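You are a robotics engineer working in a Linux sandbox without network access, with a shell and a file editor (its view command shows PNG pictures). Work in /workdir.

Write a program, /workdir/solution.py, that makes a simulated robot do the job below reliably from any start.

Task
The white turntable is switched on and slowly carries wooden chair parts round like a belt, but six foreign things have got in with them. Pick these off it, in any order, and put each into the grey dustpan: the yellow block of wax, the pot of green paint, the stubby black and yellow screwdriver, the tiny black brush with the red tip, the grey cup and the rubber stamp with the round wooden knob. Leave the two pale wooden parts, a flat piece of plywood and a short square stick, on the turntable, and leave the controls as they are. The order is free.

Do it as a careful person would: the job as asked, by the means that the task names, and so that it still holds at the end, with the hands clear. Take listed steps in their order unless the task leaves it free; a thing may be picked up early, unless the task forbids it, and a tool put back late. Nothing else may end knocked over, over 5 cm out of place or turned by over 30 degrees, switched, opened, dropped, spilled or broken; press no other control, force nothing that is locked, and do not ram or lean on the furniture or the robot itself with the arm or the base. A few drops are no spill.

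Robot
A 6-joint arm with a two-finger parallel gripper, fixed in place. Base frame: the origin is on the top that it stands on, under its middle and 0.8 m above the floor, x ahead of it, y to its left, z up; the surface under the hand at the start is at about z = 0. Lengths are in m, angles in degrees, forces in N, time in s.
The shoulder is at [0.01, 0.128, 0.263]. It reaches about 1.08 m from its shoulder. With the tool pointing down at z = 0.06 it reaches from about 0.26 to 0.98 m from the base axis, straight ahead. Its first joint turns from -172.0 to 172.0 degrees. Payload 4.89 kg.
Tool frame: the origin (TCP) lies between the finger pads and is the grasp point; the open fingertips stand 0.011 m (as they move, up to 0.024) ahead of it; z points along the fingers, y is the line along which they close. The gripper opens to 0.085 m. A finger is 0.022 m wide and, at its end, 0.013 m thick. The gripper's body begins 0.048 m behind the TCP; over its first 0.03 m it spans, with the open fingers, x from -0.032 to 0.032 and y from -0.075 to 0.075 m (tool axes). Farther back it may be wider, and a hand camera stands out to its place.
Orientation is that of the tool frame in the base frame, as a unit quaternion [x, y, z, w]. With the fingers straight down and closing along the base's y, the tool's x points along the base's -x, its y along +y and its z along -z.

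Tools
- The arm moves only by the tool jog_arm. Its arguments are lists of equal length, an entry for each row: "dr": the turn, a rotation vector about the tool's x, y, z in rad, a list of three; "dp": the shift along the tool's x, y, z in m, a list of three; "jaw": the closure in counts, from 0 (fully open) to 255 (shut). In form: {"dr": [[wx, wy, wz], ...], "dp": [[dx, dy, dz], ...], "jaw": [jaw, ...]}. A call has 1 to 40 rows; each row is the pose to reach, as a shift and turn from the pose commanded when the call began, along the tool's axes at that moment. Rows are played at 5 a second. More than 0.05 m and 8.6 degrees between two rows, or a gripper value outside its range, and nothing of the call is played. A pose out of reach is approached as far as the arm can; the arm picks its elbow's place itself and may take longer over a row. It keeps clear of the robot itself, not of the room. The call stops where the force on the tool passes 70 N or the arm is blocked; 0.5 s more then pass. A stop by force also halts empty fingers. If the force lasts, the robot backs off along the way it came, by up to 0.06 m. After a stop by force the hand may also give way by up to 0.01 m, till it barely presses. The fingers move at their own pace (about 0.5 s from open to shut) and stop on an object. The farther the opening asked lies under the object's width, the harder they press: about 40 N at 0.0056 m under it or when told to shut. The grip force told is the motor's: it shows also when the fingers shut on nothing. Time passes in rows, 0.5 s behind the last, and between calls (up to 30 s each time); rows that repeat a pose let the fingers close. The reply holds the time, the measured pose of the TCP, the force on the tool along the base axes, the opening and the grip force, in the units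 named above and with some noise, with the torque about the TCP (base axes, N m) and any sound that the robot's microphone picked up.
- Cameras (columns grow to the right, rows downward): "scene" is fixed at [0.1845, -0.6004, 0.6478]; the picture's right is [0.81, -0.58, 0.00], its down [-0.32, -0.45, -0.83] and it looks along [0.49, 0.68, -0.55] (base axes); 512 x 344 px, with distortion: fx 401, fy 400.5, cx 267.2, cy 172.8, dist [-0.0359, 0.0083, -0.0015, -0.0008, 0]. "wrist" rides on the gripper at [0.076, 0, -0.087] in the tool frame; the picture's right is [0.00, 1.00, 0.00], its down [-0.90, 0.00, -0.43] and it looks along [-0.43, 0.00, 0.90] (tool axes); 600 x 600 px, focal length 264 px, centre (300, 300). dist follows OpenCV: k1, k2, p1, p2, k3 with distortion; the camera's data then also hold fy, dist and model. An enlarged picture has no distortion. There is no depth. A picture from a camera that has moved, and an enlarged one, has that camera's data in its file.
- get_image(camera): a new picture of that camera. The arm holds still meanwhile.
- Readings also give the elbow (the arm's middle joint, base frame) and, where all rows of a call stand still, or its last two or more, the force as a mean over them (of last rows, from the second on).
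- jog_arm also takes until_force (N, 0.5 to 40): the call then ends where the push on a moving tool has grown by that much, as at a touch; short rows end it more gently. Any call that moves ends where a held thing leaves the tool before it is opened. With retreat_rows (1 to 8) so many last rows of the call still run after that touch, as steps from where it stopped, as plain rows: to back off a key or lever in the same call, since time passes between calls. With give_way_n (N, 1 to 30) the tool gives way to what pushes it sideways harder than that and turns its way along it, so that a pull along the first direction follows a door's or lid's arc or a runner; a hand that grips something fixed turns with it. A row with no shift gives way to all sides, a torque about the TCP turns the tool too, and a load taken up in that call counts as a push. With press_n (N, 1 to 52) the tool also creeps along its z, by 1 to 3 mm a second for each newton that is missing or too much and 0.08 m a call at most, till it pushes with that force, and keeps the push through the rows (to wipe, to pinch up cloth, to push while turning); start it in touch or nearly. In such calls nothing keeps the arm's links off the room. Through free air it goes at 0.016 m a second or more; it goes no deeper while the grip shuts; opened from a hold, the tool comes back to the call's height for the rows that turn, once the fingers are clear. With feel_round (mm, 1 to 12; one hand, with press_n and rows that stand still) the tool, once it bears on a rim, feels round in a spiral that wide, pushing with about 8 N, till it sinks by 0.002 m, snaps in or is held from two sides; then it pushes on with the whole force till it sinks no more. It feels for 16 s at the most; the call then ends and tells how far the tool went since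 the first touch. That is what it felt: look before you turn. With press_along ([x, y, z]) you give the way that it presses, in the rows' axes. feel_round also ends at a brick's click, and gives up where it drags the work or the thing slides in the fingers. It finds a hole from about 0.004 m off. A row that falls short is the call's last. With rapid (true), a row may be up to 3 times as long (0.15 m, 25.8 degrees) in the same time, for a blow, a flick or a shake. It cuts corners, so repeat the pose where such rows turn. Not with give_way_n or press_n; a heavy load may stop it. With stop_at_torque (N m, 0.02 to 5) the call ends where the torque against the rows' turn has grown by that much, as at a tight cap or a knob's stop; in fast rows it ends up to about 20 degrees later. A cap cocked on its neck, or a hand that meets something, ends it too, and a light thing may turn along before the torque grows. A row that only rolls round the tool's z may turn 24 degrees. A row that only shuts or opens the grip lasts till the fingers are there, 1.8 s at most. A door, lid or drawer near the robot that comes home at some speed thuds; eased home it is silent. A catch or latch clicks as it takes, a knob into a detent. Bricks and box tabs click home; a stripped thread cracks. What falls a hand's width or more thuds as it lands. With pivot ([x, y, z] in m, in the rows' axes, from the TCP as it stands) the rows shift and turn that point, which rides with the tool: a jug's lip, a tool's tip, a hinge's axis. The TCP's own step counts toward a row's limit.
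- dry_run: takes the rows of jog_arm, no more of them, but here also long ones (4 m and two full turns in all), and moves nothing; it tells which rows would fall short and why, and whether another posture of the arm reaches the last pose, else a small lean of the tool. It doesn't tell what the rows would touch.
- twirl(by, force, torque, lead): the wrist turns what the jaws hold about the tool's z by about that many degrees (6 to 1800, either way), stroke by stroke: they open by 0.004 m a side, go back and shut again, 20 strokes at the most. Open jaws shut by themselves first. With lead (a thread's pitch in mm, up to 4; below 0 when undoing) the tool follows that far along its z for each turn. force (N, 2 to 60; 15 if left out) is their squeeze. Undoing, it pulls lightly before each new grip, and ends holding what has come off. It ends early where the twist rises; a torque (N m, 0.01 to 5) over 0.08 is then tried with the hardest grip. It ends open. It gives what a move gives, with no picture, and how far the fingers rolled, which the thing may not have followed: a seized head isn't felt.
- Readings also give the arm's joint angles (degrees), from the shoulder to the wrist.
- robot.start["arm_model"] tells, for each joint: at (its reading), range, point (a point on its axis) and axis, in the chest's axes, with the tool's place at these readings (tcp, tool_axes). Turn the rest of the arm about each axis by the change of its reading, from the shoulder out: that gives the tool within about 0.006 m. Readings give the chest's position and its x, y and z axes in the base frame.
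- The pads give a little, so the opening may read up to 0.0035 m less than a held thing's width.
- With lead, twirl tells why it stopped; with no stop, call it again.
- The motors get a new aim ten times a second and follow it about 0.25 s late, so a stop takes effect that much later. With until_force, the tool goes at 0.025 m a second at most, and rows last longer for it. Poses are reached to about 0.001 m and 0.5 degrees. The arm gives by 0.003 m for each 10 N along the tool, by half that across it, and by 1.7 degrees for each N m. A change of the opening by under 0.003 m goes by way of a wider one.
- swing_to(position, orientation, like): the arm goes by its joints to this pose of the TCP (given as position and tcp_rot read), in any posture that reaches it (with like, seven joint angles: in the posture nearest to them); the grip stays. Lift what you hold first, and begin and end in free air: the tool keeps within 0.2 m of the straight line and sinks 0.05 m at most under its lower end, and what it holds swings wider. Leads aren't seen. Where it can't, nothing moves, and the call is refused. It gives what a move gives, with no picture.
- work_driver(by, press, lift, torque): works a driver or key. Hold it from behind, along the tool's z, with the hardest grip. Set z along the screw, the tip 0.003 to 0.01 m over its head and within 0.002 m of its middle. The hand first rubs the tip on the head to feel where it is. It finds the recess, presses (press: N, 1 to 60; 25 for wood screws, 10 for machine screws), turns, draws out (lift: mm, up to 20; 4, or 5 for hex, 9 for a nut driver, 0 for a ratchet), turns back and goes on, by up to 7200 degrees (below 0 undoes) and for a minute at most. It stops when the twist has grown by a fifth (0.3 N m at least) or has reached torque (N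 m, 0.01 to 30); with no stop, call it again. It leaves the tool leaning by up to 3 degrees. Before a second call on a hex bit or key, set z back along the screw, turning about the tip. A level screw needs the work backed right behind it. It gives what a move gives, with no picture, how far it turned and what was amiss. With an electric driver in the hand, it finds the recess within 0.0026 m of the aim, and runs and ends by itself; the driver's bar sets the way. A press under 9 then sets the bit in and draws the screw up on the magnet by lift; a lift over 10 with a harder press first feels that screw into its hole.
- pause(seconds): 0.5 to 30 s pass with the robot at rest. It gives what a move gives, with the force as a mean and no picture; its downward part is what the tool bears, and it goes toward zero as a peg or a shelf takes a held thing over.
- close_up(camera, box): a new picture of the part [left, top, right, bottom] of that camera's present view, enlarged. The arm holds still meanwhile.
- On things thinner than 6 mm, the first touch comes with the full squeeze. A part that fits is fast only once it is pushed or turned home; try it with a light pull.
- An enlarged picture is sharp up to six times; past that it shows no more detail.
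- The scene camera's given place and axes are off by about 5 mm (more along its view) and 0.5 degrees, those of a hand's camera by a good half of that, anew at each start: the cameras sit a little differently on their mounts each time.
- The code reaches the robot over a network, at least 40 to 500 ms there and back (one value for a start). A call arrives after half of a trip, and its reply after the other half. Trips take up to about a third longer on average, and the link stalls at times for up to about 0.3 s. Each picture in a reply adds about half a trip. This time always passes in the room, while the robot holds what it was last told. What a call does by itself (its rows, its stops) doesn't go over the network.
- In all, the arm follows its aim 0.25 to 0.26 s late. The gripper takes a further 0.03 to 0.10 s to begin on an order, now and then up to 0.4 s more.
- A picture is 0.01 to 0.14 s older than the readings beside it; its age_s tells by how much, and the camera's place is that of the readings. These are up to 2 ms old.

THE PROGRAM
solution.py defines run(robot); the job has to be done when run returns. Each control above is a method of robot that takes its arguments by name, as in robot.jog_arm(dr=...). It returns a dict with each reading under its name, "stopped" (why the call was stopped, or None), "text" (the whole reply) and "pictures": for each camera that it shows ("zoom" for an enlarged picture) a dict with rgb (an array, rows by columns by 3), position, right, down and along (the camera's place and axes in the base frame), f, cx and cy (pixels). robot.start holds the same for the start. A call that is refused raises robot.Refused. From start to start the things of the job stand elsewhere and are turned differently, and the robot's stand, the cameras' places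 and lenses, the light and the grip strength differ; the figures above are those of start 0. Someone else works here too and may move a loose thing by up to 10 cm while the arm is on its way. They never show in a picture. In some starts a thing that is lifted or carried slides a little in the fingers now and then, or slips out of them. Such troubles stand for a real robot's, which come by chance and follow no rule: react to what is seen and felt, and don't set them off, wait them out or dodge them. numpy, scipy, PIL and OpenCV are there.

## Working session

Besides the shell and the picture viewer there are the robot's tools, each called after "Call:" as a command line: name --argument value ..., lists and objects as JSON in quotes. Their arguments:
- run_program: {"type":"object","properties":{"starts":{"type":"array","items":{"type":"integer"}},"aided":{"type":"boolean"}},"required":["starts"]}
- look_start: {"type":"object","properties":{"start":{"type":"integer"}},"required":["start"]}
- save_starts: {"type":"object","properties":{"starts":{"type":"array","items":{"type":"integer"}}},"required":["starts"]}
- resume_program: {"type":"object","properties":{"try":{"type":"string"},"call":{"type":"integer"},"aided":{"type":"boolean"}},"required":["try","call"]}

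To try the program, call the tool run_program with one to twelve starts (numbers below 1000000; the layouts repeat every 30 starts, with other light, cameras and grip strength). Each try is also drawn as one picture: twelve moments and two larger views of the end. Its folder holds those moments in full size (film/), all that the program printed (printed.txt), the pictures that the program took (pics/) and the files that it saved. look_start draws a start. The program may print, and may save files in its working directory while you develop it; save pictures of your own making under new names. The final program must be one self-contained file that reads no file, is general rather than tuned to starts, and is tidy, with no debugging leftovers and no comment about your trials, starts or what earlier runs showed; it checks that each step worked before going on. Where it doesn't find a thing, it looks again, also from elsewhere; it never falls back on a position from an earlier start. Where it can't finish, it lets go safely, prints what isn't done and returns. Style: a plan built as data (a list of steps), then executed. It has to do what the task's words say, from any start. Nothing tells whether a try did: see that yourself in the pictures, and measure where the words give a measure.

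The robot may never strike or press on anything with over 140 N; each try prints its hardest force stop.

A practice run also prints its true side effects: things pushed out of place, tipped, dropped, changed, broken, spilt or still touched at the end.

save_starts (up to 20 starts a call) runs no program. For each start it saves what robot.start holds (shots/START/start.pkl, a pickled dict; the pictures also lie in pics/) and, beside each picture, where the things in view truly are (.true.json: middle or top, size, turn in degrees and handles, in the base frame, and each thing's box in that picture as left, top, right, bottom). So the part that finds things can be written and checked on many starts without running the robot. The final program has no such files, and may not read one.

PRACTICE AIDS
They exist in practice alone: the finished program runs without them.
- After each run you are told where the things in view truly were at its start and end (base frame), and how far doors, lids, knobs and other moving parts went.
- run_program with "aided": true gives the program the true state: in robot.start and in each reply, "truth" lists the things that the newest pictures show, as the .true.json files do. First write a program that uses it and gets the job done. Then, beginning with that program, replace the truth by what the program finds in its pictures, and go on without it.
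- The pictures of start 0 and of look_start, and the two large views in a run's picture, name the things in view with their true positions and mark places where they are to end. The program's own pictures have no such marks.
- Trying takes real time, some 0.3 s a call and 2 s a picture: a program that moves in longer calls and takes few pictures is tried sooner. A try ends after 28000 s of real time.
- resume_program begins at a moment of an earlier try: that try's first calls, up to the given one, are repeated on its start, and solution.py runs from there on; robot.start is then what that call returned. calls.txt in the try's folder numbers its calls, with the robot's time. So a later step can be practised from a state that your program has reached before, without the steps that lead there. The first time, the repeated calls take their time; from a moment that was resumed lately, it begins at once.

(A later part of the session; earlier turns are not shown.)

```bash
cd /workdir && wc -l src/*.py && cat src/00_head.py src/10_shapes.py
```

```text
  107 src/00_head.py
  163 src/10_shapes.py
  216 src/20_vision.py
  227 src/30_planning.py
   93 src/40_arm.py
  393 src/50_job.py
 1199 total
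"""Clear six foreign things off the turntable into the dustpan.

Things are found by matching simple shape models against the colours and edges in the pictures.
Grips and places are chosen by checking a model of the hand against everything that was found.
"""
import copy
import itertools
import time
from dataclasses import dataclass, replace

import cv2
import numpy as np
from scipy.ndimage import map_coordinates
from scipy.spatial.transform import Rotation

FOREIGN = ("stamp", "cup", "pot", "screwdriver", "wax", "brush")
WOODEN = ("plywood", "stick")
ROUNDS, TRIES_EACH = 12, 5

PLATE_Z, PLATE_RADIUS, PLATE_THICKNESS, BOARD_Z, PAN_FLOOR_Z = 0.080, 0.138, 0.016, 0.009, 0.013
TURNTABLE_TIERS = ((0.018, 0.126), (0.057, 0.117), (PLATE_Z, PLATE_RADIUS))  # up to this height, this radius
PAN_BACK, PAN_COMB, PAN_LIP, PAN_FRONT, PAN_SIDE, PAN_RIM = -43, -31, 127, 171, 119, 57  # mm, in its own axes
PAN_MIDDLE, UP = np.array([0.055, 0.0, 0.0]), np.array([0.0, 0.0, 1.0])

# Middle and spread of log(red / green), log(blue / green) and log(brightness), against the plate's.
COLOURS = {
    "plate": ((0.00, 0.00, -0.05), (0.030, 0.035, 0.35)),
    "white": ((0.00, -0.10, 0.15), (0.030, 0.050, 0.40)),
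    "pan": ((-0.02, -0.08, -0.60), (0.035, 0.040, 0.42)),
    "cup": ((-0.01, -0.03, -0.15), (0.030, 0.050, 0.40)),
    "inside": ((-0.03, -0.07, -0.70), (0.030, 0.035, 0.70)),
    "black": ((0.01, -0.08, -1.35), (0.080, 0.130, 0.42)),
    "steel": ((0.00, -0.05, -0.30), (0.050, 0.100, 0.50)),
    "wax": ((0.26, -0.85, -0.35), (0.055, 0.150, 0.40)),
    "yellow": ((0.12, -0.80, -0.15), (0.055, 0.200, 0.40)),
    "stamp": ((0.30, -0.52, -0.45), (0.060, 0.090, 0.40)),
    "pale": ((0.13, -0.27, -0.05), (0.035, 0.060, 0.30)),
    "green": ((-0.72, -0.58, -0.75), (0.250, 0.170, 0.50)),
    "red": ((0.68, 0.08, -0.50), (0.180, 0.080, 0.45)),
    "pink": ((0.30, -0.02, -0.35), (0.120, 0.080, 0.40)),
}
COLOUR_NAMES = list(COLOURS)


class Trouble(Exception):
    """A step did not work."""


# ---------------------------------------------------------------- geometry

def unit(vectors):
    return vectors / np.maximum(np.linalg.norm(vectors, axis=-1, keepdims=True), 1e-12)


def turn(vector):
    """The rotation matrix of a rotation vector, or of each of several."""
    return Rotation.from_rotvec(vector).as_matrix()


def turn_vector(axes):
    return Rotation.from_matrix(axes).as_rotvec()


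def level(angle):
    """The horizontal unit vector with this heading."""
    return np.stack([np.cos(angle), np.sin(angle), np.zeros_like(angle)], -1)


def heading(vector):
    return np.arctan2(vector[..., 1], vector[..., 0])


def wrap(angle):
    return (angle + np.pi) % (2 * np.pi) - np.pi


@dataclass
class Pose:
    """A frame: its origin, and its axes as the columns of a matrix."""
    at: np.ndarray
    axes: np.ndarray

    def outward(self, points):
        return points @ self.axes.T + self.at

    def inward(self, points):
        return (points - self.at) @ self.axes

    def __mul__(self, other):
        return Pose(self.outward(other.at), self.axes @ other.axes)

    def inverse(self):
        return Pose(-self.at @ self.axes, self.axes.T)

    def shifted(self, by):
        return Pose(self.at + by, self.axes)

    def at_height(self, z):
        return Pose(np.array([*self.at[:2], z]), self.axes)


def turning(pivot, angle):
    """The motion that turns about the upright line through a point."""
    axes = turn(UP * angle)
    return Pose(pivot - axes @ pivot, axes)


# ---------------------------------------------------------------- shapes

def ring(count, power=2.0, lobes=0.0):
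    """A closed unit outline: a circle, a rounded square (high power) or a rounded triangle (lobes)."""
    angle = np.linspace(0, 2 * np.pi, count + 1)[:, None]
    ray = np.c_[np.cos(angle), np.sin(angle)]
    return ray / np.linalg.norm(ray, power, axis=1, keepdims=True) * (1 - lobes * np.sin(3 * angle))


def loft(outline, levels, step=7.0, lying=False):
    """A skin over an outline. Each level is (height, half x, half y, colour up to the next), in mm."""
    rows, colours = [], []
    for low, high in zip(levels, levels[1:]):
        a, b = np.array(low[:3], float), np.array(high[:3], float)
        parts = int(np.ceil(np.abs(b - a).max() / step))
        rows += [a + (b - a) * k / parts for k in range(parts)]
        colours += [low[3]] * parts
    rows.append(np.array(levels[-1][:3], float))
    grid = np.array([np.c_[outline * row[1:], np.full(len(outline), row[0])] for row in rows])
    return (grid[..., [2, 0, 1]] if lying else grid), colours, True


def lathe(count, levels, lobes=0.0, **options):
    """A round skin. Each level is (height, radius, colour up to the next), in mm."""
    return loft(ring(count, lobes=lobes), [(z, r, r, colour) for z, r, colour in levels], **options)


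def block(half_x, half_y, bottom, top, colour, bevel=0.4, **options):
    """A box with bevelled edges, in mm."""
    flat = (half_x - bevel, half_y - bevel)
    sizes = [(bottom, 0, 0), (bottom, *flat), (bottom + bevel, half_x, half_y),
             (top - bevel, half_x, half_y), (top, *flat), (top, 0, 0)]
    return loft(ring(24, 20), [(*size, colour) for size in sizes], **options)


def sheet(corners, colour, step=12.0):
    """A flat piece whose corners, in mm, run anticlockwise when its face is seen."""
    a, b, c, d = np.array(corners, float)
    u = np.linspace(0, 1, int(np.linalg.norm(b - a) / step) + 2)[None, :, None]
    v = np.linspace(0, 1, int(np.linalg.norm(d - a) / step) + 2)[:, None, None]
    return (a + u * (b - a)) * (1 - v) + (d + u * (c - d)) * v, [colour] * (len(v) - 1), False


class Shape:
    """A thing's surface as small coloured faces with the edges between them, in m.

    mark: a spot and its colour, to search by. good, least_sight: the score and the share in sight that a find needs.
    rests: the ways it can lie, as turns about x and y. step, turns: how finely it is searched for.
    """

    def __init__(self, skins, mark, good, least_sight=0.7, rests=((0, 0),), step=0.005, turns=24, round=False):
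        faces, edges, count = [], [], 0
        for grid, colours, closed in skins:
            faces.append(self._faces(np.float32(grid / 1000), colours))
            edges.append(self._edges(np.float32(grid / 1000), closed, count))
            count += len(faces[-1][0])
        self.points, self.areas, self.colours = map(np.concatenate, zip(*faces))
        self.edge_points, self.edge_vectors, self.edge_faces = map(np.concatenate, zip(*edges))
        normals = unit(self.areas)
        one, other = self.edge_faces.T
        self.creases = ((one == other) | (self.colours[one] != self.colours[other])
                        | (np.sum(normals[one] * normals[other], 1) < 0.5))
        self.mark, self.mark_colour = np.array(mark[0]) / 1000, COLOUR_NAMES.index(mark[1])
        self.rests = [Rotation.from_euler("xy", rest, degrees=True).as_matrix() for rest in rests]
        self.good, self.least_sight, self.step, self.turns, self.round = good, least_sight, step, turns, round
        self.cloud = np.vstack([self.edge_points + share * self.edge_vectors for share in (-0.5, -0.25, 0, 0.25, 0.5)])
        self.radius = np.linalg.norm(self.edge_points, axis=1).max()
        self.few_faces = np.random.default_rng(0).permutation(len(self.points))[:150]

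    def sure(self, sighting):
        """Whether a sighting in a new place can be trusted; one of a thing on its side has to be better."""
        tumbled = abs(sighting.pose.axes[2, 2]) < 0.9
        return sighting.score >= self.good + 0.12 * tumbled and sighting.sight > self.least_sight

    @staticmethod
    def _faces(grid, colours):
        a, b, c, d = grid[:-1, :-1], grid[:-1, 1:], grid[1:, 1:], grid[1:, :-1]
        numbers = np.repeat([COLOUR_NAMES.index(name) for name in colours], a.shape[1])
        return ((a + b + c + d) / 4).reshape(-1, 3), np.cross(c - a, d - b).reshape(-1, 3) / 2, numbers

    @staticmethod
    def _edges(grid, closed, first):
        rows, columns = grid.shape[0] - 1, grid.shape[1] - 1
        face = first + np.arange(rows * columns).reshape(rows, columns)
        tall = np.pad(face, ((1, 1), (0, 0)), "edge")
        wide = np.pad(face, ((0, 0), (1, 1)), "wrap" if closed else "edge")
        start = np.vstack([grid[:, :-1].reshape(-1, 3), grid[:-1].reshape(-1, 3)])
        end = np.vstack([grid[:, 1:].reshape(-1, 3), grid[1:].reshape(-1, 3)])
        sides = np.vstack([np.c_[tall[:-1].ravel(), tall[1:].ravel()],
                           np.c_[wide[:, :-1].ravel(), wide[:, 1:].ravel()]])
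        real = np.linalg.norm(end - start, axis=1) > 1e-5
        return ((start + end) / 2)[real], (end - start)[real], sides[real]


SHAPES = {
    "wax": Shape([block(35, 22.5, -11, 11, "wax", bevel=2, step=9)],
                 mark=((0, 0, 0), "wax"), good=0.6, rests=((0, 0), (90, 0), (0, 90))),
    "pot": Shape([lathe(24, [(-25, 0, "white"), (-25, 23, "white"), (-21, 24, "green"), (3, 24, "white"),
                             (13, 24, "black"), (13, 26, "black"), (25, 25.5, "black"), (25, 9, "green"),
                             (25, 0, None)])],
                 mark=((0, 0, 0), "green"), good=0.44, rests=((0, 0), (87, 0), (180, 0)), round=True),
    "screwdriver": Shape([lathe(18, [(-47.5, 0, "yellow"), (-46, 12, "yellow"), (-42, 15.5, "black"),
                                     (-28, 16, "black"), (-16, 14.5, "black"), (-7, 11.5, None)],
                                lobes=0.14, lying=True),
                          lathe(12, [(-7, 12, "yellow"), (1, 13.5, "yellow"), (4, 11, "yellow"), (5, 3, "steel"),
                                     (34, 3, "black"), (47.5, 2, None)], lying=True)],
                         mark=((-2, 0, 0), "yellow"), good=0.48, turns=36),
    "brush": Shape([lathe(8, [(-29, 2.2, "pink"), (-19, 2.3, "black"), (16, 2.3, "red"), (21, 3, "red"),
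                              (29, 0.5, None)], step=2.5, lying=True)],
                   mark=((21, 0, 0), "red"), good=0.53, step=0.002, turns=90),
    "cup": Shape([lathe(24, [(-23, 0, "cup"), (-23, 22, "cup"), (23, 30, "inside"), (23, 28, "inside"),
                             (-20, 20.5, "black"), (-20, 0, None)])],
                 mark=((0, 0, 0), "inside"), good=0.6, rests=((0, 0), (80, 0), (180, 0)), round=True),
    "stamp": Shape([block(31, 16, -37, -20, "stamp", bevel=2, step=9),
                    lathe(16, [(-20, 9.5, "stamp"), (-5, 8.5, "stamp"), (3, 11, "stamp"), (13, 15.5, "stamp"),
                               (22, 17, "stamp"), (30, 15, "stamp"), (36, 9.5, "stamp"), (39, 0, None)])],
                   mark=((0, 0, 22), "stamp"), good=0.46, rests=((0, 0), (89, 0), (0, 107))),
    "plywood": Shape([block(25, 11, -5, 5, "pale", step=6)], mark=((0, 0, 0), "pale"), good=0.65, step=0.004),
    "stick": Shape([block(30.5, 5, -5, 5, "pale", step=6)], mark=((0, 0, 0), "pale"), good=0.65, step=0.004),
    "turntable": Shape([lathe(72, [(-16, 138, "plate"), (0, 138, "plate"), (0, 0, None)], step=20)],
                       mark=((0, 0, 0), "plate"), good=0.45, step=0.012, round=True),
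    "dustpan": Shape([
        sheet([(PAN_BACK, -PAN_SIDE, 3), (PAN_LIP, -PAN_SIDE, 3),
               (PAN_LIP, PAN_SIDE, 3), (PAN_BACK, PAN_SIDE, 3)], "pan"),
        sheet([(PAN_LIP, -PAN_SIDE, 3), (PAN_FRONT, -PAN_SIDE, 0),
               (PAN_FRONT, PAN_SIDE, 0), (PAN_LIP, PAN_SIDE, 3)], "black"),
        sheet([(PAN_BACK, -PAN_SIDE, 3), (PAN_BACK, PAN_SIDE, 3),
               (PAN_BACK, PAN_SIDE, PAN_RIM), (PAN_BACK, -PAN_SIDE, PAN_RIM)], "pan"),
        sheet([(PAN_BACK, PAN_SIDE, 3), (PAN_FRONT, PAN_SIDE, 3),
               (PAN_FRONT, PAN_SIDE, 5), (PAN_BACK, PAN_SIDE, PAN_RIM)], "pan"),
        sheet([(PAN_FRONT, -PAN_SIDE, 3), (PAN_BACK, -PAN_SIDE, 3),
               (PAN_BACK, -PAN_SIDE, PAN_RIM), (PAN_FRONT, -PAN_SIDE, 5)], "pan"),
        sheet([(-168, -11, PAN_RIM), (PAN_BACK, -11, PAN_RIM), (PAN_BACK, 11, PAN_RIM), (-168, 11, PAN_RIM)], "pan"),
    ], mark=((149, 0, 0), "black"), good=0.58, least_sight=0.4, step=0.016, turns=48),
}

PAN_WALLS = [np.array(wall) / 1000 for wall in (
    [(x, y, z) for x, z in ((PAN_BACK, 0), (PAN_BACK, PAN_RIM), (PAN_COMB, PAN_RIM)) for y in (-PAN_SIDE, PAN_SIDE)],
    *([(PAN_BACK, y, 0), (PAN_BACK, y, PAN_RIM), (PAN_FRONT, y, 5), (PAN_FRONT, y, 0)] for y in (-PAN_SIDE, PAN_SIDE)))]


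@dataclass
class Handling:
    """How a thing is taken and where it goes, in mm."""
    holds: tuple      # spots to grip, the best first
    roll: float       # how many degrees the line between the fingers may be off level
    depth: float      # how far the fingertips go down from its top, at most
    skim: float       # how far they stay above its foot, at least
    squeeze: float    # how far under its width the fingers are told to close; little for what can crack
    berth: tuple      # its usual place in the dustpan: toward the lip, and toward the side of the turntable
    skew: float = 0   # by how many degrees the closing fingers can turn it into line


HANDLING = {
    "stamp": Handling(((0, 0, 22),), roll=18, depth=32, skim=4, squeeze=10, berth=(5, 95)),
    "cup": Handling(((0, 0, 0),), roll=6, depth=23, skim=4, squeeze=4.5, berth=(5, 5)),
    "pot": Handling(((0, 0, 0),), roll=6, depth=26, skim=4, squeeze=8, berth=(3, -75)),
    "screwdriver": Handling(((-25, 0, 0), (-32, 0, 0), (-18, 0, 0)),
                            roll=18, depth=34, skim=2, squeeze=11, berth=(100, -65), skew=45),
    "wax": Handling(((0, 0, 0), (10, 0, 0), (-10, 0, 0)), roll=9, depth=30, skim=4, squeeze=8, berth=(100, 60)),
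    "brush": Handling(tuple((x, 0, 0) for x in (0, -8, 8, -16, 16, -24)),
                      roll=6, depth=30, skim=0, squeeze=8, berth=(55, 0), skew=45),
}
```

```bash
cd /workdir && cat src/20_vision.py
```

```text
# ---------------------------------------------------------------- pictures

EDGE_BINS, ENOUGH_SIGHT = 12, 0.5


def log_colours(rgb):
    logs = np.log(cv2.GaussianBlur(rgb, (0, 0), 0.7).astype(np.float32) + 8)
    return np.dstack([logs[..., 0] - logs[..., 1], logs[..., 2] - logs[..., 1], logs.mean(2)])


def tint_from_walls(rgb):
    """The colour that the plate should have in a picture that is mostly white walls and bench."""
    colours = log_colours(rgb)[rgb.max(2) < 250]
    bright = colours[colours[:, 2] > np.percentile(colours[:, 2], 60)]
    return np.median(bright, 0) - (0.0, -0.09, 0.38)


class View:
    """One picture with its camera, as maps of how well each pixel suits each colour and edge direction."""

    def __init__(self, picture, tint):
        self.rgb = picture["rgb"]
        self.camera = Pose(np.array(picture["position"]),
                           np.c_[picture["right"], picture["down"], picture["along"]])
        self.focal = np.array([picture["f"], picture.get("fy", picture["f"])], np.float32)
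        self.middle = np.array([picture["cx"], picture["cy"]], np.float32)
        self.radial = picture.get("dist", [0.0])[0]
        self.colours = log_colours(self.rgb)
        self.open = np.zeros(self.rgb.shape[:2], np.uint8)
        self.open[2:-2, 2:-2] = 1
        self.set_tint(tint)
        self.edges, self.wide_edges = self._edge_maps()

    def set_tint(self, tint):
        self.tinted = self.colours - np.float32(tint)
        far = [np.square((self.tinted - np.float32(middle)) / np.float32(spread)).sum(2)
               for middle, spread in COLOURS.values()]
        self.suits = 1 / (1 + np.square(np.array(far) / 4))

    def _edge_maps(self):
        smooth = cv2.GaussianBlur(self.rgb.astype(np.float32), (0, 0), 1.0)
        dx, dy = cv2.Sobel(smooth, -1, 1, 0, scale=1 / 8), cv2.Sobel(smooth, -1, 0, 1, scale=1 / 8)
        xx, yy, xy = (dx * dx).mean(2), (dy * dy).mean(2), (dx * dy).mean(2)
        strength = (xx + yy) / (xx + yy + 3.0 ** 2)
        across = 0.5 * np.arctan2(2 * xy, xx - yy)
        reach = int(np.clip(self.focal[0] * 0.012, 2, 9))
        disc = cv2.getStructuringElement(cv2.MORPH_ELLIPSE, (2 * reach + 1,) * 2)
        sharp = [strength * np.sin(across - k * np.pi / EDGE_BINS) ** 8 for k in range(EDGE_BINS)]
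        wide = [cv2.GaussianBlur(cv2.dilate(each, disc), (0, 0), reach / 2) for each in sharp]
        return np.array(sharp), np.array(wide)

    def pixels(self, seen):
        """Pixel places of points given in the camera's axes."""
        flat = seen[..., :2] / np.maximum(seen[..., 2:], 1e-3)
        if self.radial:
            flat = flat * (1 + self.radial * np.minimum(np.square(flat).sum(-1, keepdims=True), 2))
        return flat * self.focal + self.middle

    def project(self, points):
        return self.pixels(self.camera.inward(points))

    def cells(self, pixels):
        """Row and column of each pixel place; those outside land on the closed border."""
        rows, columns = self.open.shape
        return pixels[..., 1].clip(0, rows - 1).astype(int), pixels[..., 0].clip(0, columns - 1).astype(int)

    def without(self, clouds):
        """The same view, less the parts that these convex things cover."""
        view = copy.copy(self)
        view.open = self.open.copy()
        for cloud in clouds:
            outline = cv2.convexHull(self.project(cloud).clip(-4000, 4000).astype(np.int32))
            cv2.fillConvexPoly(view.open, outline, 0)
            cv2.polylines(view.open, [outline], True, 0, 5)
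        return view

    def colour_at(self, points, colour):
        """How well the points suit a colour; 0 for those out of sight."""
        cell = self.cells(self.project(points))
        return self.suits[colour][cell] * self.open[cell]


# ---------------------------------------------------------------- finding things

@dataclass
class Sighting:
    pose: Pose
    score: float
    sight: float


def match(shape, at, axes, view, rough=False):
    """How well each of many poses explains the view (0 to 1), and what share of the thing is in sight.

    The faces with the colour of the thing's mark count as much as all its faces together.
    """
    faces = shape.few_faces if rough else slice(None)
    to_camera = np.float32(view.camera.axes.T @ axes)
    origin = np.float32(view.camera.inward(at))
    eye = -np.einsum("hi,hij->hj", origin, to_camera)
    facing = eye @ shape.areas.T - np.sum(shape.areas * shape.points, 1)

    weight = np.maximum(facing[:, faces], 0)
    cell = view.cells(view.pixels(shape.points[faces] @ to_camera.transpose(0, 2, 1) + origin[:, None]))
    shown = weight * view.open[cell]
    suited = shown * view.suits[(shape.colours[faces], *cell)]
    parts = np.float32([np.ones(shown.shape[1]), shape.colours[faces] == shape.mark_colour]).T
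    colour = np.sqrt(np.prod(suited @ parts / (shown @ parts + 1e-12), 1))
    sight = np.min(shown @ parts / (weight @ parts + 1e-12), 1)

    one, other = (facing > 0)[:, shape.edge_faces[:, 0]], (facing > 0)[:, shape.edge_faces[:, 1]]
    pose, edge = np.nonzero((one ^ other) | (shape.creases & one))
    middle = np.einsum("nij,nj->ni", to_camera[pose], shape.edge_points[edge]) + origin[pose]
    place = view.pixels(middle)
    run = view.pixels(middle + np.einsum("nij,nj->ni", to_camera[pose], shape.edge_vectors[edge])) - place
    cell = view.cells(place)
    length = np.hypot(run[:, 0], run[:, 1]) * view.open[cell]
    slope = np.rint(np.arctan2(run[:, 1], run[:, 0]) / np.pi * EDGE_BINS).astype(int) % EDGE_BINS
    found = (view.wide_edges if rough else view.edges)[(slope, *cell)]
    outline = np.bincount(pose, length * found, len(at)) / (np.bincount(pose, length, len(at)) + 1e-9)
    return np.sqrt(colour * outline) * np.minimum(sight / ENOUGH_SIGHT, 1), sight


def rate(shape, pose, view):
    scores, sight = match(shape, pose.at[None], pose.axes[None], view)
    return Sighting(pose, scores[0], sight[0])


def refine(shape, pose, view):
    """The best sighting near a pose, shifted and turned on its support."""
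    random = np.random.default_rng(0)
    spread = 0.6 * shape.step
    scale = np.array([spread, spread, 0, 0, 0, min(spread / shape.radius, 0.15)])
    for _ in range(8):
        steps = random.normal(size=(60, 6)) * scale
        scores, _ = match(shape, pose.at + steps[:, :3], turn(steps[:, 3:]) @ pose.axes, view)
        step = steps[np.argsort(scores)[-6:]].mean(0)
        pose = Pose(pose.at + step[:3], turn(step[3:]) @ pose.axes)
        scale *= 0.7
    return rate(shape, pose, view)


def sites(middle, radius, step):
    """A level grid of points that fills a disc."""
    ticks = np.arange(-radius, radius + step, step)
    grid = np.stack(np.meshgrid(ticks, ticks, [0.0]), -1).reshape(-1, 3)
    return middle + grid[np.linalg.norm(grid, axis=1) <= radius]


def bench(z, step):
    """A grid of points at this height that covers the arm's reach, less its own stand."""
    grid = sites(np.array([0.5, 0, z]), 0.8, step)
    return grid[np.hypot(grid[:, 0], grid[:, 1]) > 0.27]


def search(shape, view, ground, tumbled=False):
    """The best sighting of a shape that rests on any of the ground points, or None; upright unless tumbled."""
    guesses = []
    for rest in shape.rests if tumbled else shape.rests[:1]:
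        mark = rest @ shape.mark
        marks = ground + UP * (mark[2] - (shape.edge_points @ rest[2]).min())
        suit = view.colour_at(marks, shape.mark_colour)
        count = 1 if shape.round and abs(rest[2, 2]) > 0.99 else shape.turns
        marks = marks[np.argsort(-suit)[:min(np.sum(suit > 0.25), 20000 // count)]]
        axes = np.tile(turn(np.outer(np.arange(count) * 2 * np.pi / count, UP)) @ rest, (len(marks), 1, 1))
        at = np.repeat(marks, count, 0) - axes @ shape.mark
        if len(at):
            scores = np.concatenate([match(shape, at[k:k + 1000], axes[k:k + 1000], view, rough=True)[0]
                                     for k in range(0, len(at), 1000)])
            for _ in range(3):
                best = scores.argmax()
                guesses.append((scores[best], Pose(at[best], axes[best])))
                alike = np.abs(axes[:, :, 0] @ axes[best, :, 0]) > 0.9
                scores[alike & (np.linalg.norm(at - at[best], axis=1) < 3 * shape.step)] = 0
    top = max((score for score, _ in guesses), default=0)
    tried = [refine(shape, pose, view) for score, pose in guesses if score > 0.8 * top]
    return max(tried, key=lambda sighting: sighting.score, default=None)


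def camera_shift(view, tool):
    """How far the hand camera sits from its told place, in its own axes, by the light strips on the open pads."""
    side, inner, outer, rear = 11, 43.9, 49.1, -26.5
    along, across = np.linspace(rear + 2, 7, 12), np.linspace(inner + 1, outer - 1, 12)
    pairs = np.array([[(side, inner + inset, z) for z in along] + [(side, outer - inset, z) for z in along[:6]]
                      + [(side, y, rear + inset) for y in across] for inset in (0.4, -0.4)]) / 1000
    seen = view.camera.inward(tool.outward(np.concatenate([pairs, pairs * (1, -1, 1)], 1)))
    best = np.zeros(3)
    for step, count in ((0.0007, 17), (0.00015, 6)):
        ticks = np.arange(-count, count + 1) * step
        shifts = best + np.stack(np.meshgrid(ticks, ticks, ticks), -1).reshape(-1, 3)
        place = view.pixels(np.float32(seen) - np.float32(shifts)[:, None, None]) - 0.5
        light = map_coordinates(view.colours[..., 2], [place[..., 1], place[..., 0]], order=1)
        best = shifts[np.sqrt(np.maximum(light[:, 0] - light[:, 1], 0)).mean(1).argmax()]
    return best


def find_wall(views, hub):
    """The wall behind the turntable, by the dark seam at its foot, as a pose whose x points into it."""
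    angles, gaps = np.radians(np.arange(0, 360, 1.0)), np.arange(0.11, 0.34, 0.002)
    along = np.arange(-0.5, 0.5, 0.01)
    points = (hub * [1, 1, 0] + level(angles)[:, None, None] * gaps[:, None, None]
              + level(angles + np.pi / 2)[:, None, None] * along[:, None])
    side, votes = 7, 0
    for view in views:
        cell = view.cells(view.project(points))
        eye = view.camera.at
        clear = np.linalg.norm(eye + (points - eye) * (1 - PLATE_Z / eye[2]) - hub, axis=-1) > PLATE_RADIUS + 0.01
        usable = clear & (view.open[cell] > 0) & (np.abs(view.tinted[cell][..., :2] - (0, -0.09)).max(-1) < 0.07)
        usable = usable[:, side:-side] & usable[:, :-2 * side] & usable[:, 2 * side:]
        light = view.tinted[cell][..., 2]
        beside = np.minimum(light[:, :-2 * side], light[:, 2 * side:])
        votes = votes + (usable * (beside > -0.3) * (beside - light[:, side:-side]).clip(-0.05, 0.15)).sum(2)
    row, column = np.unravel_index(votes.argmax(), votes.shape)
    return Pose(hub + level(angles[row]) * gaps[column + side], turn(UP * angles[row]))
```

```bash
cd /workdir && cat src/30_planning.py
```

```text
# ---------------------------------------------------------------- the hand and the room for it

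FULL_OPENING, PAD_HALF_WIDTH = 0.0853, 0.011
FIRST_JOINT = np.array([0.06, 0.0, 0.263])
HAND_LENGTH, WRIST_LENGTH, ARM_OFFSET = 0.242, 0.1, 0.127
LEAST_REACH, ARM_STRETCH, TWIST_LIMIT = 0.31, 0.812, np.radians(155)
HEADROOM, WALL_GAP, LEAST_GAP, AMPLE_GAP, SLANT = 0.03, 0.01, 0.002, 0.009, 0.08


def pointing_down(yaw):
    """Tool axes with the fingers straight down and the camera on the side opposite to this heading."""
    return turn(np.multiply.outer(yaw, UP)) @ np.diag([-1.0, 1.0, -1.0])


def lean_and_yaw(axes):
    """Tool axes as a lean away from straight down (a rotation vector in the tool's axes) and a yaw."""
    normal = np.cross(UP, axes[..., 2, :])
    lean = unit(normal) * np.arcsin(np.minimum(np.linalg.norm(normal, axis=-1, keepdims=True), 1))
    return lean, heading(-(axes @ turn(-lean))[..., 0])


def arm_heading(at, axes):
    """The heading of the arm's plane with the tool in this pose."""
    wrist = at - axes[..., 2] * HAND_LENGTH - FIRST_JOINT
    return heading(wrist) - np.arcsin(ARM_OFFSET / np.maximum(np.hypot(wrist[..., 0], wrist[..., 1]), ARM_OFFSET))


def twist(at, axes):
    """How far the last joint is from the middle of its range."""
    return wrap(lean_and_yaw(axes)[1] - arm_heading(at, axes))


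def forearm_end(at, axes):
    side = level(arm_heading(at, axes) + np.pi / 2)
    return at - axes[..., 2] * HAND_LENGTH - unit(np.cross(axes[..., 2], side)) * WRIST_LENGTH - side * ARM_OFFSET


def reachable(at, axes):
    """Whether the arm gets there without stretching out fully, folding onto itself or using up its last joint."""
    nearest = np.linalg.norm((np.array([at, at - axes[..., 2] * HAND_LENGTH]) - FIRST_JOINT)[..., :2], axis=-1).min(0)
    return ((np.linalg.norm(forearm_end(at, axes) - FIRST_JOINT, axis=-1) < ARM_STRETCH) & (nearest > LEAST_REACH)
            & (np.abs(twist(at, axes)) < TWIST_LIMIT))


def tip_length(opening):
    """How far the fingertips stand ahead of the TCP."""
    return np.sqrt(0.0575 ** 2 - (opening / 2 - 0.0057) ** 2) - 0.033


def hand_boxes(opening):
    """The hand as boxes in the tool's axes, each as its ranges along x, y and z."""
    half, tip = opening * 500, tip_length(opening) * 1000
    one_side = np.array([[(-11, 11), (half, half + 7), (tip - 38, tip)],
                         [(-11, 11), (half + 7, half + 13), (tip - 40, tip - 6)],
                         [(-14, 14), (half + 2, half + 32.5), (tip - 57, tip - 39)],
                         [(-19.5, 19.5), (7, half + 13.5), (-84, tip - 39)],
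                         [(-14, 14), (half + 20, 75), (-93, -34)]])
    body = [[(-32, 32), (-43, 43), (-103, -56)], [(70, 100), (-13, 13), (-118, -85)],
            [(-58, -36), (-17, 17), (-120, -85)], [(-45, 45), (-45, 45), (-290, -103)]]
    return np.concatenate([one_side, one_side * np.array([[1], [-1], [1]]), body]) / 1000


def corners(box):
    return np.array(list(itertools.product(*box)))


def hand_points(opening):
    """Points along the edges and over the front faces of the hand's boxes."""
    clouds = []
    for box in hand_boxes(opening):
        step = 0.005 if box[2, 1] > -0.04 else 0.012
        grid = corners([np.linspace(low, high, int(abs(high - low) / step) + 2) for low, high in box])
        outermost = (grid == box[:, 0]) | (grid == box[:, 1])
        clouds.append(grid[(outermost.sum(1) > 1) | (grid[:, 2] == box[2, 1])])
    return np.float32(np.vstack(clouds))


def wall_gap(wall, at, axes):
    """How far the hand and the end of the forearm stay from the wall, for each of many poses."""
    points = np.vstack([corners(box) for box in hand_boxes(FULL_OPENING)])
    hand = points @ axes.transpose(0, 2, 1) + at[:, None]
    return -np.maximum(wall.inward(hand)[..., 0].max(1), wall.inward(forearm_end(at, axes))[..., 0] + 0.06)


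class Room:
    """The free room round a spot: at each height, the level distance to the nearest obstacle.

    Each cloud of points is solid down to the bench. A turntable that is given by its hub has room under its rim.
    """
    CELL, COUNT, LAYER, LAYERS, LEEWAY = 0.0015, 400, 0.003, 60, 0.003

    def __init__(self, middle, clouds, hub=None):
        self.corner = np.float32(middle[:2] - self.CELL * self.COUNT / 2)
        points = np.vstack([np.zeros((1, 3)), *clouds])
        heights = np.full((self.COUNT, self.COUNT), -1, np.float32)
        np.maximum.at(heights, self._cells(points), points[:, 2])
        heights = cv2.morphologyEx(heights, cv2.MORPH_CLOSE, np.ones((7, 7), np.uint8))
        self.gaps = np.empty((self.LAYERS, self.COUNT, self.COUNT), np.float32)
        for layer in range(self.LAYERS):
            below = layer * self.LAYER - self.LEEWAY
            free = np.uint8(heights < below)
            if hub is not None and below < PLATE_Z:
                radius = next(radius for top, radius in TURNTABLE_TIERS if below < top)
                cv2.circle(free, [int(cell) for cell in self._cells(hub)[::-1]], round(radius / self.CELL), 0, -1)
            self.gaps[layer] = np.minimum(cv2.distanceTransform(free, cv2.DIST_L2, 5), 100) * self.CELL

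    def _cells(self, points):
        cells = ((points[..., :2] - self.corner) / self.CELL).astype(int).clip(0, self.COUNT - 1)
        return cells[..., 0], cells[..., 1]

    def gap(self, points):
        """The least distance to an obstacle, for each set of points."""
        layer = (points[..., 2] / self.LAYER + 0.5).astype(int).clip(0, self.LAYERS - 1)
        return self.gaps[(layer, *self._cells(points))].min(-1)


@dataclass
class Grip:
    """Where the hand takes or leaves a thing."""
    tool: Pose
    gap: float          # the room to spare
    opening: float      # of the fingers, to come and go with
    width: float = 0.0
    thing: Pose = None  # as it lies once the fingers have closed
    slant: float = 0.0  # how far the hand comes and goes along its fingers, not straight down and up

    @property
    def entry(self):
        return self.tool.shifted(-self.tool.axes[:, 2] * self.slant)


class Choice:
    """Of all the tool poses offered, keeps the one whose points have the most room for the least cost."""

    def __init__(self, room, wall):
        self.room, self.wall, self.best, self.merit = room, wall, None, -np.inf

    def offer(self, points, at, axes, cost, limit, **facts):
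        limit = np.minimum(limit, AMPLE_GAP) * reachable(at, axes)
        order = [k for k in np.argsort(cost - limit) if limit[k] > LEAST_GAP]
        for first in range(0, len(order), 50):
            batch = order[first:first + 50]
            if limit[batch[0]] - cost[batch[0]] <= self.merit:
                break
            placed = np.float32(points) @ np.float32(axes[batch]).transpose(0, 2, 1) + np.float32(at[batch])[:, None]
            gap = np.min([self.room.gap(placed), wall_gap(self.wall, at[batch], axes[batch]) - WALL_GAP, limit[batch]], 0)
            merit = np.where(gap > LEAST_GAP, gap - cost[batch], -np.inf)
            k = merit.argmax()
            if merit[k] > self.merit:
                self.best, self.merit = Grip(Pose(at[batch[k]], axes[batch[k]]), gap[k], **facts), merit[k]


def closings(name, pose, tips_z):
    """Ways to close on a thing: across its narrowest, along its sides, or askew so that it turns into line.

    Each is its cost, the thing's pose and width once gripped, the span that the open pads must clear, and the
    yaws with their middles.
    """
    handling = HANDLING[name]
    skews = sorted(np.radians(np.arange(-handling.skew, handling.skew + 1, 15)), key=abs)
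    for skew, (rank, hold) in itertools.product(skews, enumerate(pose.outward(np.array(handling.holds) / 1000))):
        thing = turning(hold, skew) * pose
        cloud = thing.outward(SHAPES[name].cloud)
        cloud = cloud[cloud[:, 2] >= tips_z] - hold
        yaws = heading(thing.axes[:, np.abs(thing.axes[2]).round(1).argmin()]) + np.radians(np.arange(0, 360, 10))
        across = level(yaws + np.pi / 2)
        between_pads = np.ma.array(across @ cloud.T, mask=np.abs(level(yaws) @ cloud.T) > PAD_HALF_WIDTH)
        low, high = between_pads.min(1).data, between_pads.max(1).data
        widths, middles = high - low, hold + across * (high + low)[:, None] / 2
        narrow = widths < widths.min() + 0.0012
        sides = ~narrow & (np.arange(len(yaws)) % 9 == 0) & (widths < FULL_OPENING - 0.008) & (skew == 0)
        for chosen, cost in ((narrow, 0.01 * abs(skew)), (sides, 0.004)):
            if chosen.any():
                width = widths[chosen].max()
                span = width / np.cos(skew) + 2 * PAD_HALF_WIDTH * np.tan(abs(skew))
                yield cost + 0.0004 * rank, thing, width, span, yaws[chosen], middles[chosen]


def choose_grip(name, pose, choice, hand, ceiling, slant):
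    """The best way to take a thing from above, or None. Upright grips near the hand's present yaw are preferred."""
    handling, heights = HANDLING[name], pose.outward(SHAPES[name].cloud)[:, 2]
    tips_z = max(heights.min() + handling.skim / 1000, heights.max() - handling.depth / 1000)
    leans = np.radians([(roll, pitch, 0) for roll in np.linspace(-1, 1, 7) * handling.roll
                        for pitch in range(-48, 49, 8)])
    lean_costs = np.abs(leans) @ (0.01 + 0.0015 / np.radians(handling.roll), 0.006, 0)
    way_in = np.outer(np.arange(0, slant + 0.001, SLANT / 4), (0, 0, -1))
    for cost, thing, width, span, yaws, middles in closings(name, pose, tips_z):
        axes = np.concatenate([pointing_down(yaw) @ turn(leans) for yaw in yaws])
        contact = np.repeat(middles, len(leans), 0)
        contact[:, 2] = tips_z + min(0.015, (heights.max() - tips_z) / 2)
        shut = hand_points(width)
        at = contact + axes[..., 2] * ((tips_z - contact[:, 2] - (axes[:, 2] @ shut.T).min(1)) / axes[:, 2, 2])[:, None]
        cost = cost + np.tile(lean_costs, len(yaws)) + 0.0004 * np.abs(twist(at, axes) - twist(hand.at, hand.axes))
        can_lift = reachable(at - axes[..., 2] * slant + UP * (ceiling - heights.min()), axes)
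        for play in np.unique(np.minimum((0.011, 0.008, 0.0055, 0.0035), width + 0.001))[::-1]:
            opening = min(span + 2 * play, FULL_OPENING)
            points = (np.vstack([shut, hand_points(opening)]) + way_in[:, None]).reshape(-1, 3)
            choice.offer(points, at, axes, cost - 0.1 * play, can_lift * ((opening - span) / 2 + 0.001),
                         opening=opening, width=width, thing=thing, slant=slant)
    return choice.best


def choose_place(name, grip, choice, hand, pan, side, drop):
    """The best way to set a held thing down in the dustpan as it stood before, or None.

    With a drop the hand stays that much higher and the thing may reach onto the lip; with over 3 cm, it may also
    come to lie on other things.
    """
    cloud = grip.thing.outward(SHAPES[name].edge_points[::3])
    foot = np.array([*grip.thing.at[:2], cloud[:, 2].min()])
    spots = corners([np.arange(PAN_COMB + 20, PAN_LIP - 20, 6), np.arange(15 - PAN_SIDE, PAN_SIDE - 14, 8), [0]]) / 1000
    square = heading(pan.axes[:, 0]) - heading(grip.thing.axes[:, 0])
    spins = turn(np.outer(square + np.radians(np.arange(0, 360, 15)), UP))
    outlines = ((cloud - foot) @ spins.transpose(0, 2, 1) @ pan.axes)[..., :2]
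    least, most = np.array([(PAN_COMB, -PAN_SIDE), (PAN_LIP + (18 if drop else 3), PAN_SIDE)]) / 1000
    inside = np.minimum(spots[:, :2] + outlines.min(1)[:, None] - least, most - spots[:, :2] - outlines.max(1)[:, None])
    floor = pan.outward(spots) * (1, 1, 0) + UP * (PAN_FLOOR_Z + drop)
    at = (floor + (spins @ (grip.tool.at - foot))[:, None]).reshape(-1, 3)
    axes = np.repeat(spins @ grip.tool.axes, len(spots), 0)
    detour = np.linalg.norm(spots[:, :2] - np.array(HANDLING[name].berth) / 1000 * (1, side), axis=1)
    cost = 0.06 * np.tile(detour, len(spins)) + 0.0004 * np.abs(twist(at, axes) - twist(hand.at, hand.axes))
    opening = min(grip.width + 0.009, FULL_OPENING)
    points = np.vstack([grip.tool.inward(cloud - UP * drop * (drop <= 0.03)), hand_points(opening)])
    choice.offer(points, at, axes, cost, inside.min(2).ravel(), opening=opening)
    return choice.best
```

```bash
cd /workdir && cat src/40_arm.py
```

```text
# ---------------------------------------------------------------- the arm

ROW_TIME, ROWS_A_CALL, FEELING_STEP, TOUCH_FORCE, HOLDING_FORCE = 0.2, 40, 0.0048, 4.0, 2.0


class Arm:
    """Moves in the base frame, made of the robot's jogs along the tool's axes."""

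    def __init__(self, robot):
        self.robot, self.jaw, self.wall = robot, 0, None
        self.note(robot.start)
        self.aim = self.pose

    def note(self, reply):
        self.pose = Pose(np.array(reply["position"]), Rotation.from_quat(reply["tcp_rot"]).as_matrix())
        self.opening, self.grip_force = reply["grip_width"], reply["gripper_force"]
        self.clock = reply["t"] - time.process_time()

    def holding(self):
        return self.grip_force > HOLDING_FORCE and self.opening > 0.001

    def now(self):
        return self.clock + time.process_time()

    def play(self, poses, **options):
        """Go through the poses. Tells why the arm was stopped, or None."""
        for first in range(0, len(poses), ROWS_A_CALL):
            batch = poses[first:first + ROWS_A_CALL]
            rows = [self.aim.inverse() * pose for pose in batch]
            reply = self.robot.jog_arm(dp=[row.at.tolist() for row in rows], jaw=[self.jaw] * len(rows),
                                       dr=[turn_vector(row.axes).tolist() for row in rows], **options)
            self.note(reply)
            if reply["stopped"]:
                turning = np.linalg.norm(turn_vector(rows[-1].axes)) > 0.01
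                self.aim = Pose(self.pose.at, (self.pose if turning else self.aim).axes)
                return reply["stopped"]
            self.aim = batch[-1]
        self.aim = Pose(self.pose.at, self.aim.axes)
        return None

    def line(self, start, end):
        """Poses along a straight line that start and end gently, and give the wall a berth while turning."""
        leans = lean_and_yaw(np.array([start.axes, end.axes]))[0]
        twists = twist(start.at, start.axes), twist(end.at, end.axes)
        swing = wrap(arm_heading(end.at, end.axes) - arm_heading(start.at, start.axes)) + twists[1] - twists[0]
        angle = abs(swing) + np.linalg.norm(leans[1] - leans[0])
        count = int(max(np.linalg.norm(end.at - start.at) / 0.024, angle / np.radians(5.4))) + 2
        share = np.linspace(0, 1, count + 1)[1:, None]
        share = share ** 2 * (3 - 2 * share)
        at = start.at + share * (end.at - start.at)
        yaws = lean_and_yaw(start.axes)[1] + share[:, 0] * swing
        axes = pointing_down(yaws) @ turn(leans[0] + share * (leans[1] - leans[0]))
        if self.wall:
            at -= np.outer(np.maximum(WALL_GAP - wall_gap(self.wall, at, axes), 0), self.wall.axes[:, 0])
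        return [Pose(*pose) for pose in zip(at, axes)]

    def go(self, *stations):
        """Move through free air by straight lines."""
        poses = []
        for start, end in zip((self.aim, *stations), stations):
            if np.linalg.norm(end.at - start.at) > 0.0003 or not np.allclose(end.axes, start.axes, atol=0.002):
                poses += self.line(start, end)
        self.check_arrival(stations[-1].at, self.play(poses + [stations[-1]]))

    def check_arrival(self, place, stopped):
        if np.linalg.norm(self.pose.at - place) > (0.003 if stopped else 0.008):
            raise Trouble(f"the arm did not get where it was sent ({stopped or 'out of reach'})")

    def travel(self, goal, safe_z):
        """Rise straight to a safe height if under it, then go to a pose that is at least as high."""
        self.go(self.aim.at_height(max(self.aim.at[2], safe_z)), goal)

    def feel(self, *places):
        """Move slowly through places, at the end more slowly, or until something is touched. Tells whether it was."""
        path = np.array([*places[::-1], self.aim.at])
        left = np.r_[0, np.cumsum(np.linalg.norm(np.diff(path, axis=0), axis=1))]
        marks = np.r_[np.arange(0, 0.025, FEELING_STEP / 2), np.arange(0.028, left[-1], FEELING_STEP), left]
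        marks = np.unique(marks[marks < left[-1]])[::-1]
        poses = [Pose(np.array([np.interp(mark, left, axis) for axis in path.T]), self.aim.axes) for mark in marks]
        stopped = self.play(poses, until_force=TOUCH_FORCE)
        if not stopped:
            self.check_arrival(places[-1], stopped)
        return bool(stopped)

    def set_opening(self, opening):
        """Ask for an opening; the fingers go there with the next move."""
        self.jaw = int(np.clip(round(255 * (1 - opening / FULL_OPENING)), 0, 255))

    def grip(self, opening):
        self.set_opening(opening)
        self.play([self.aim] * 3)
```

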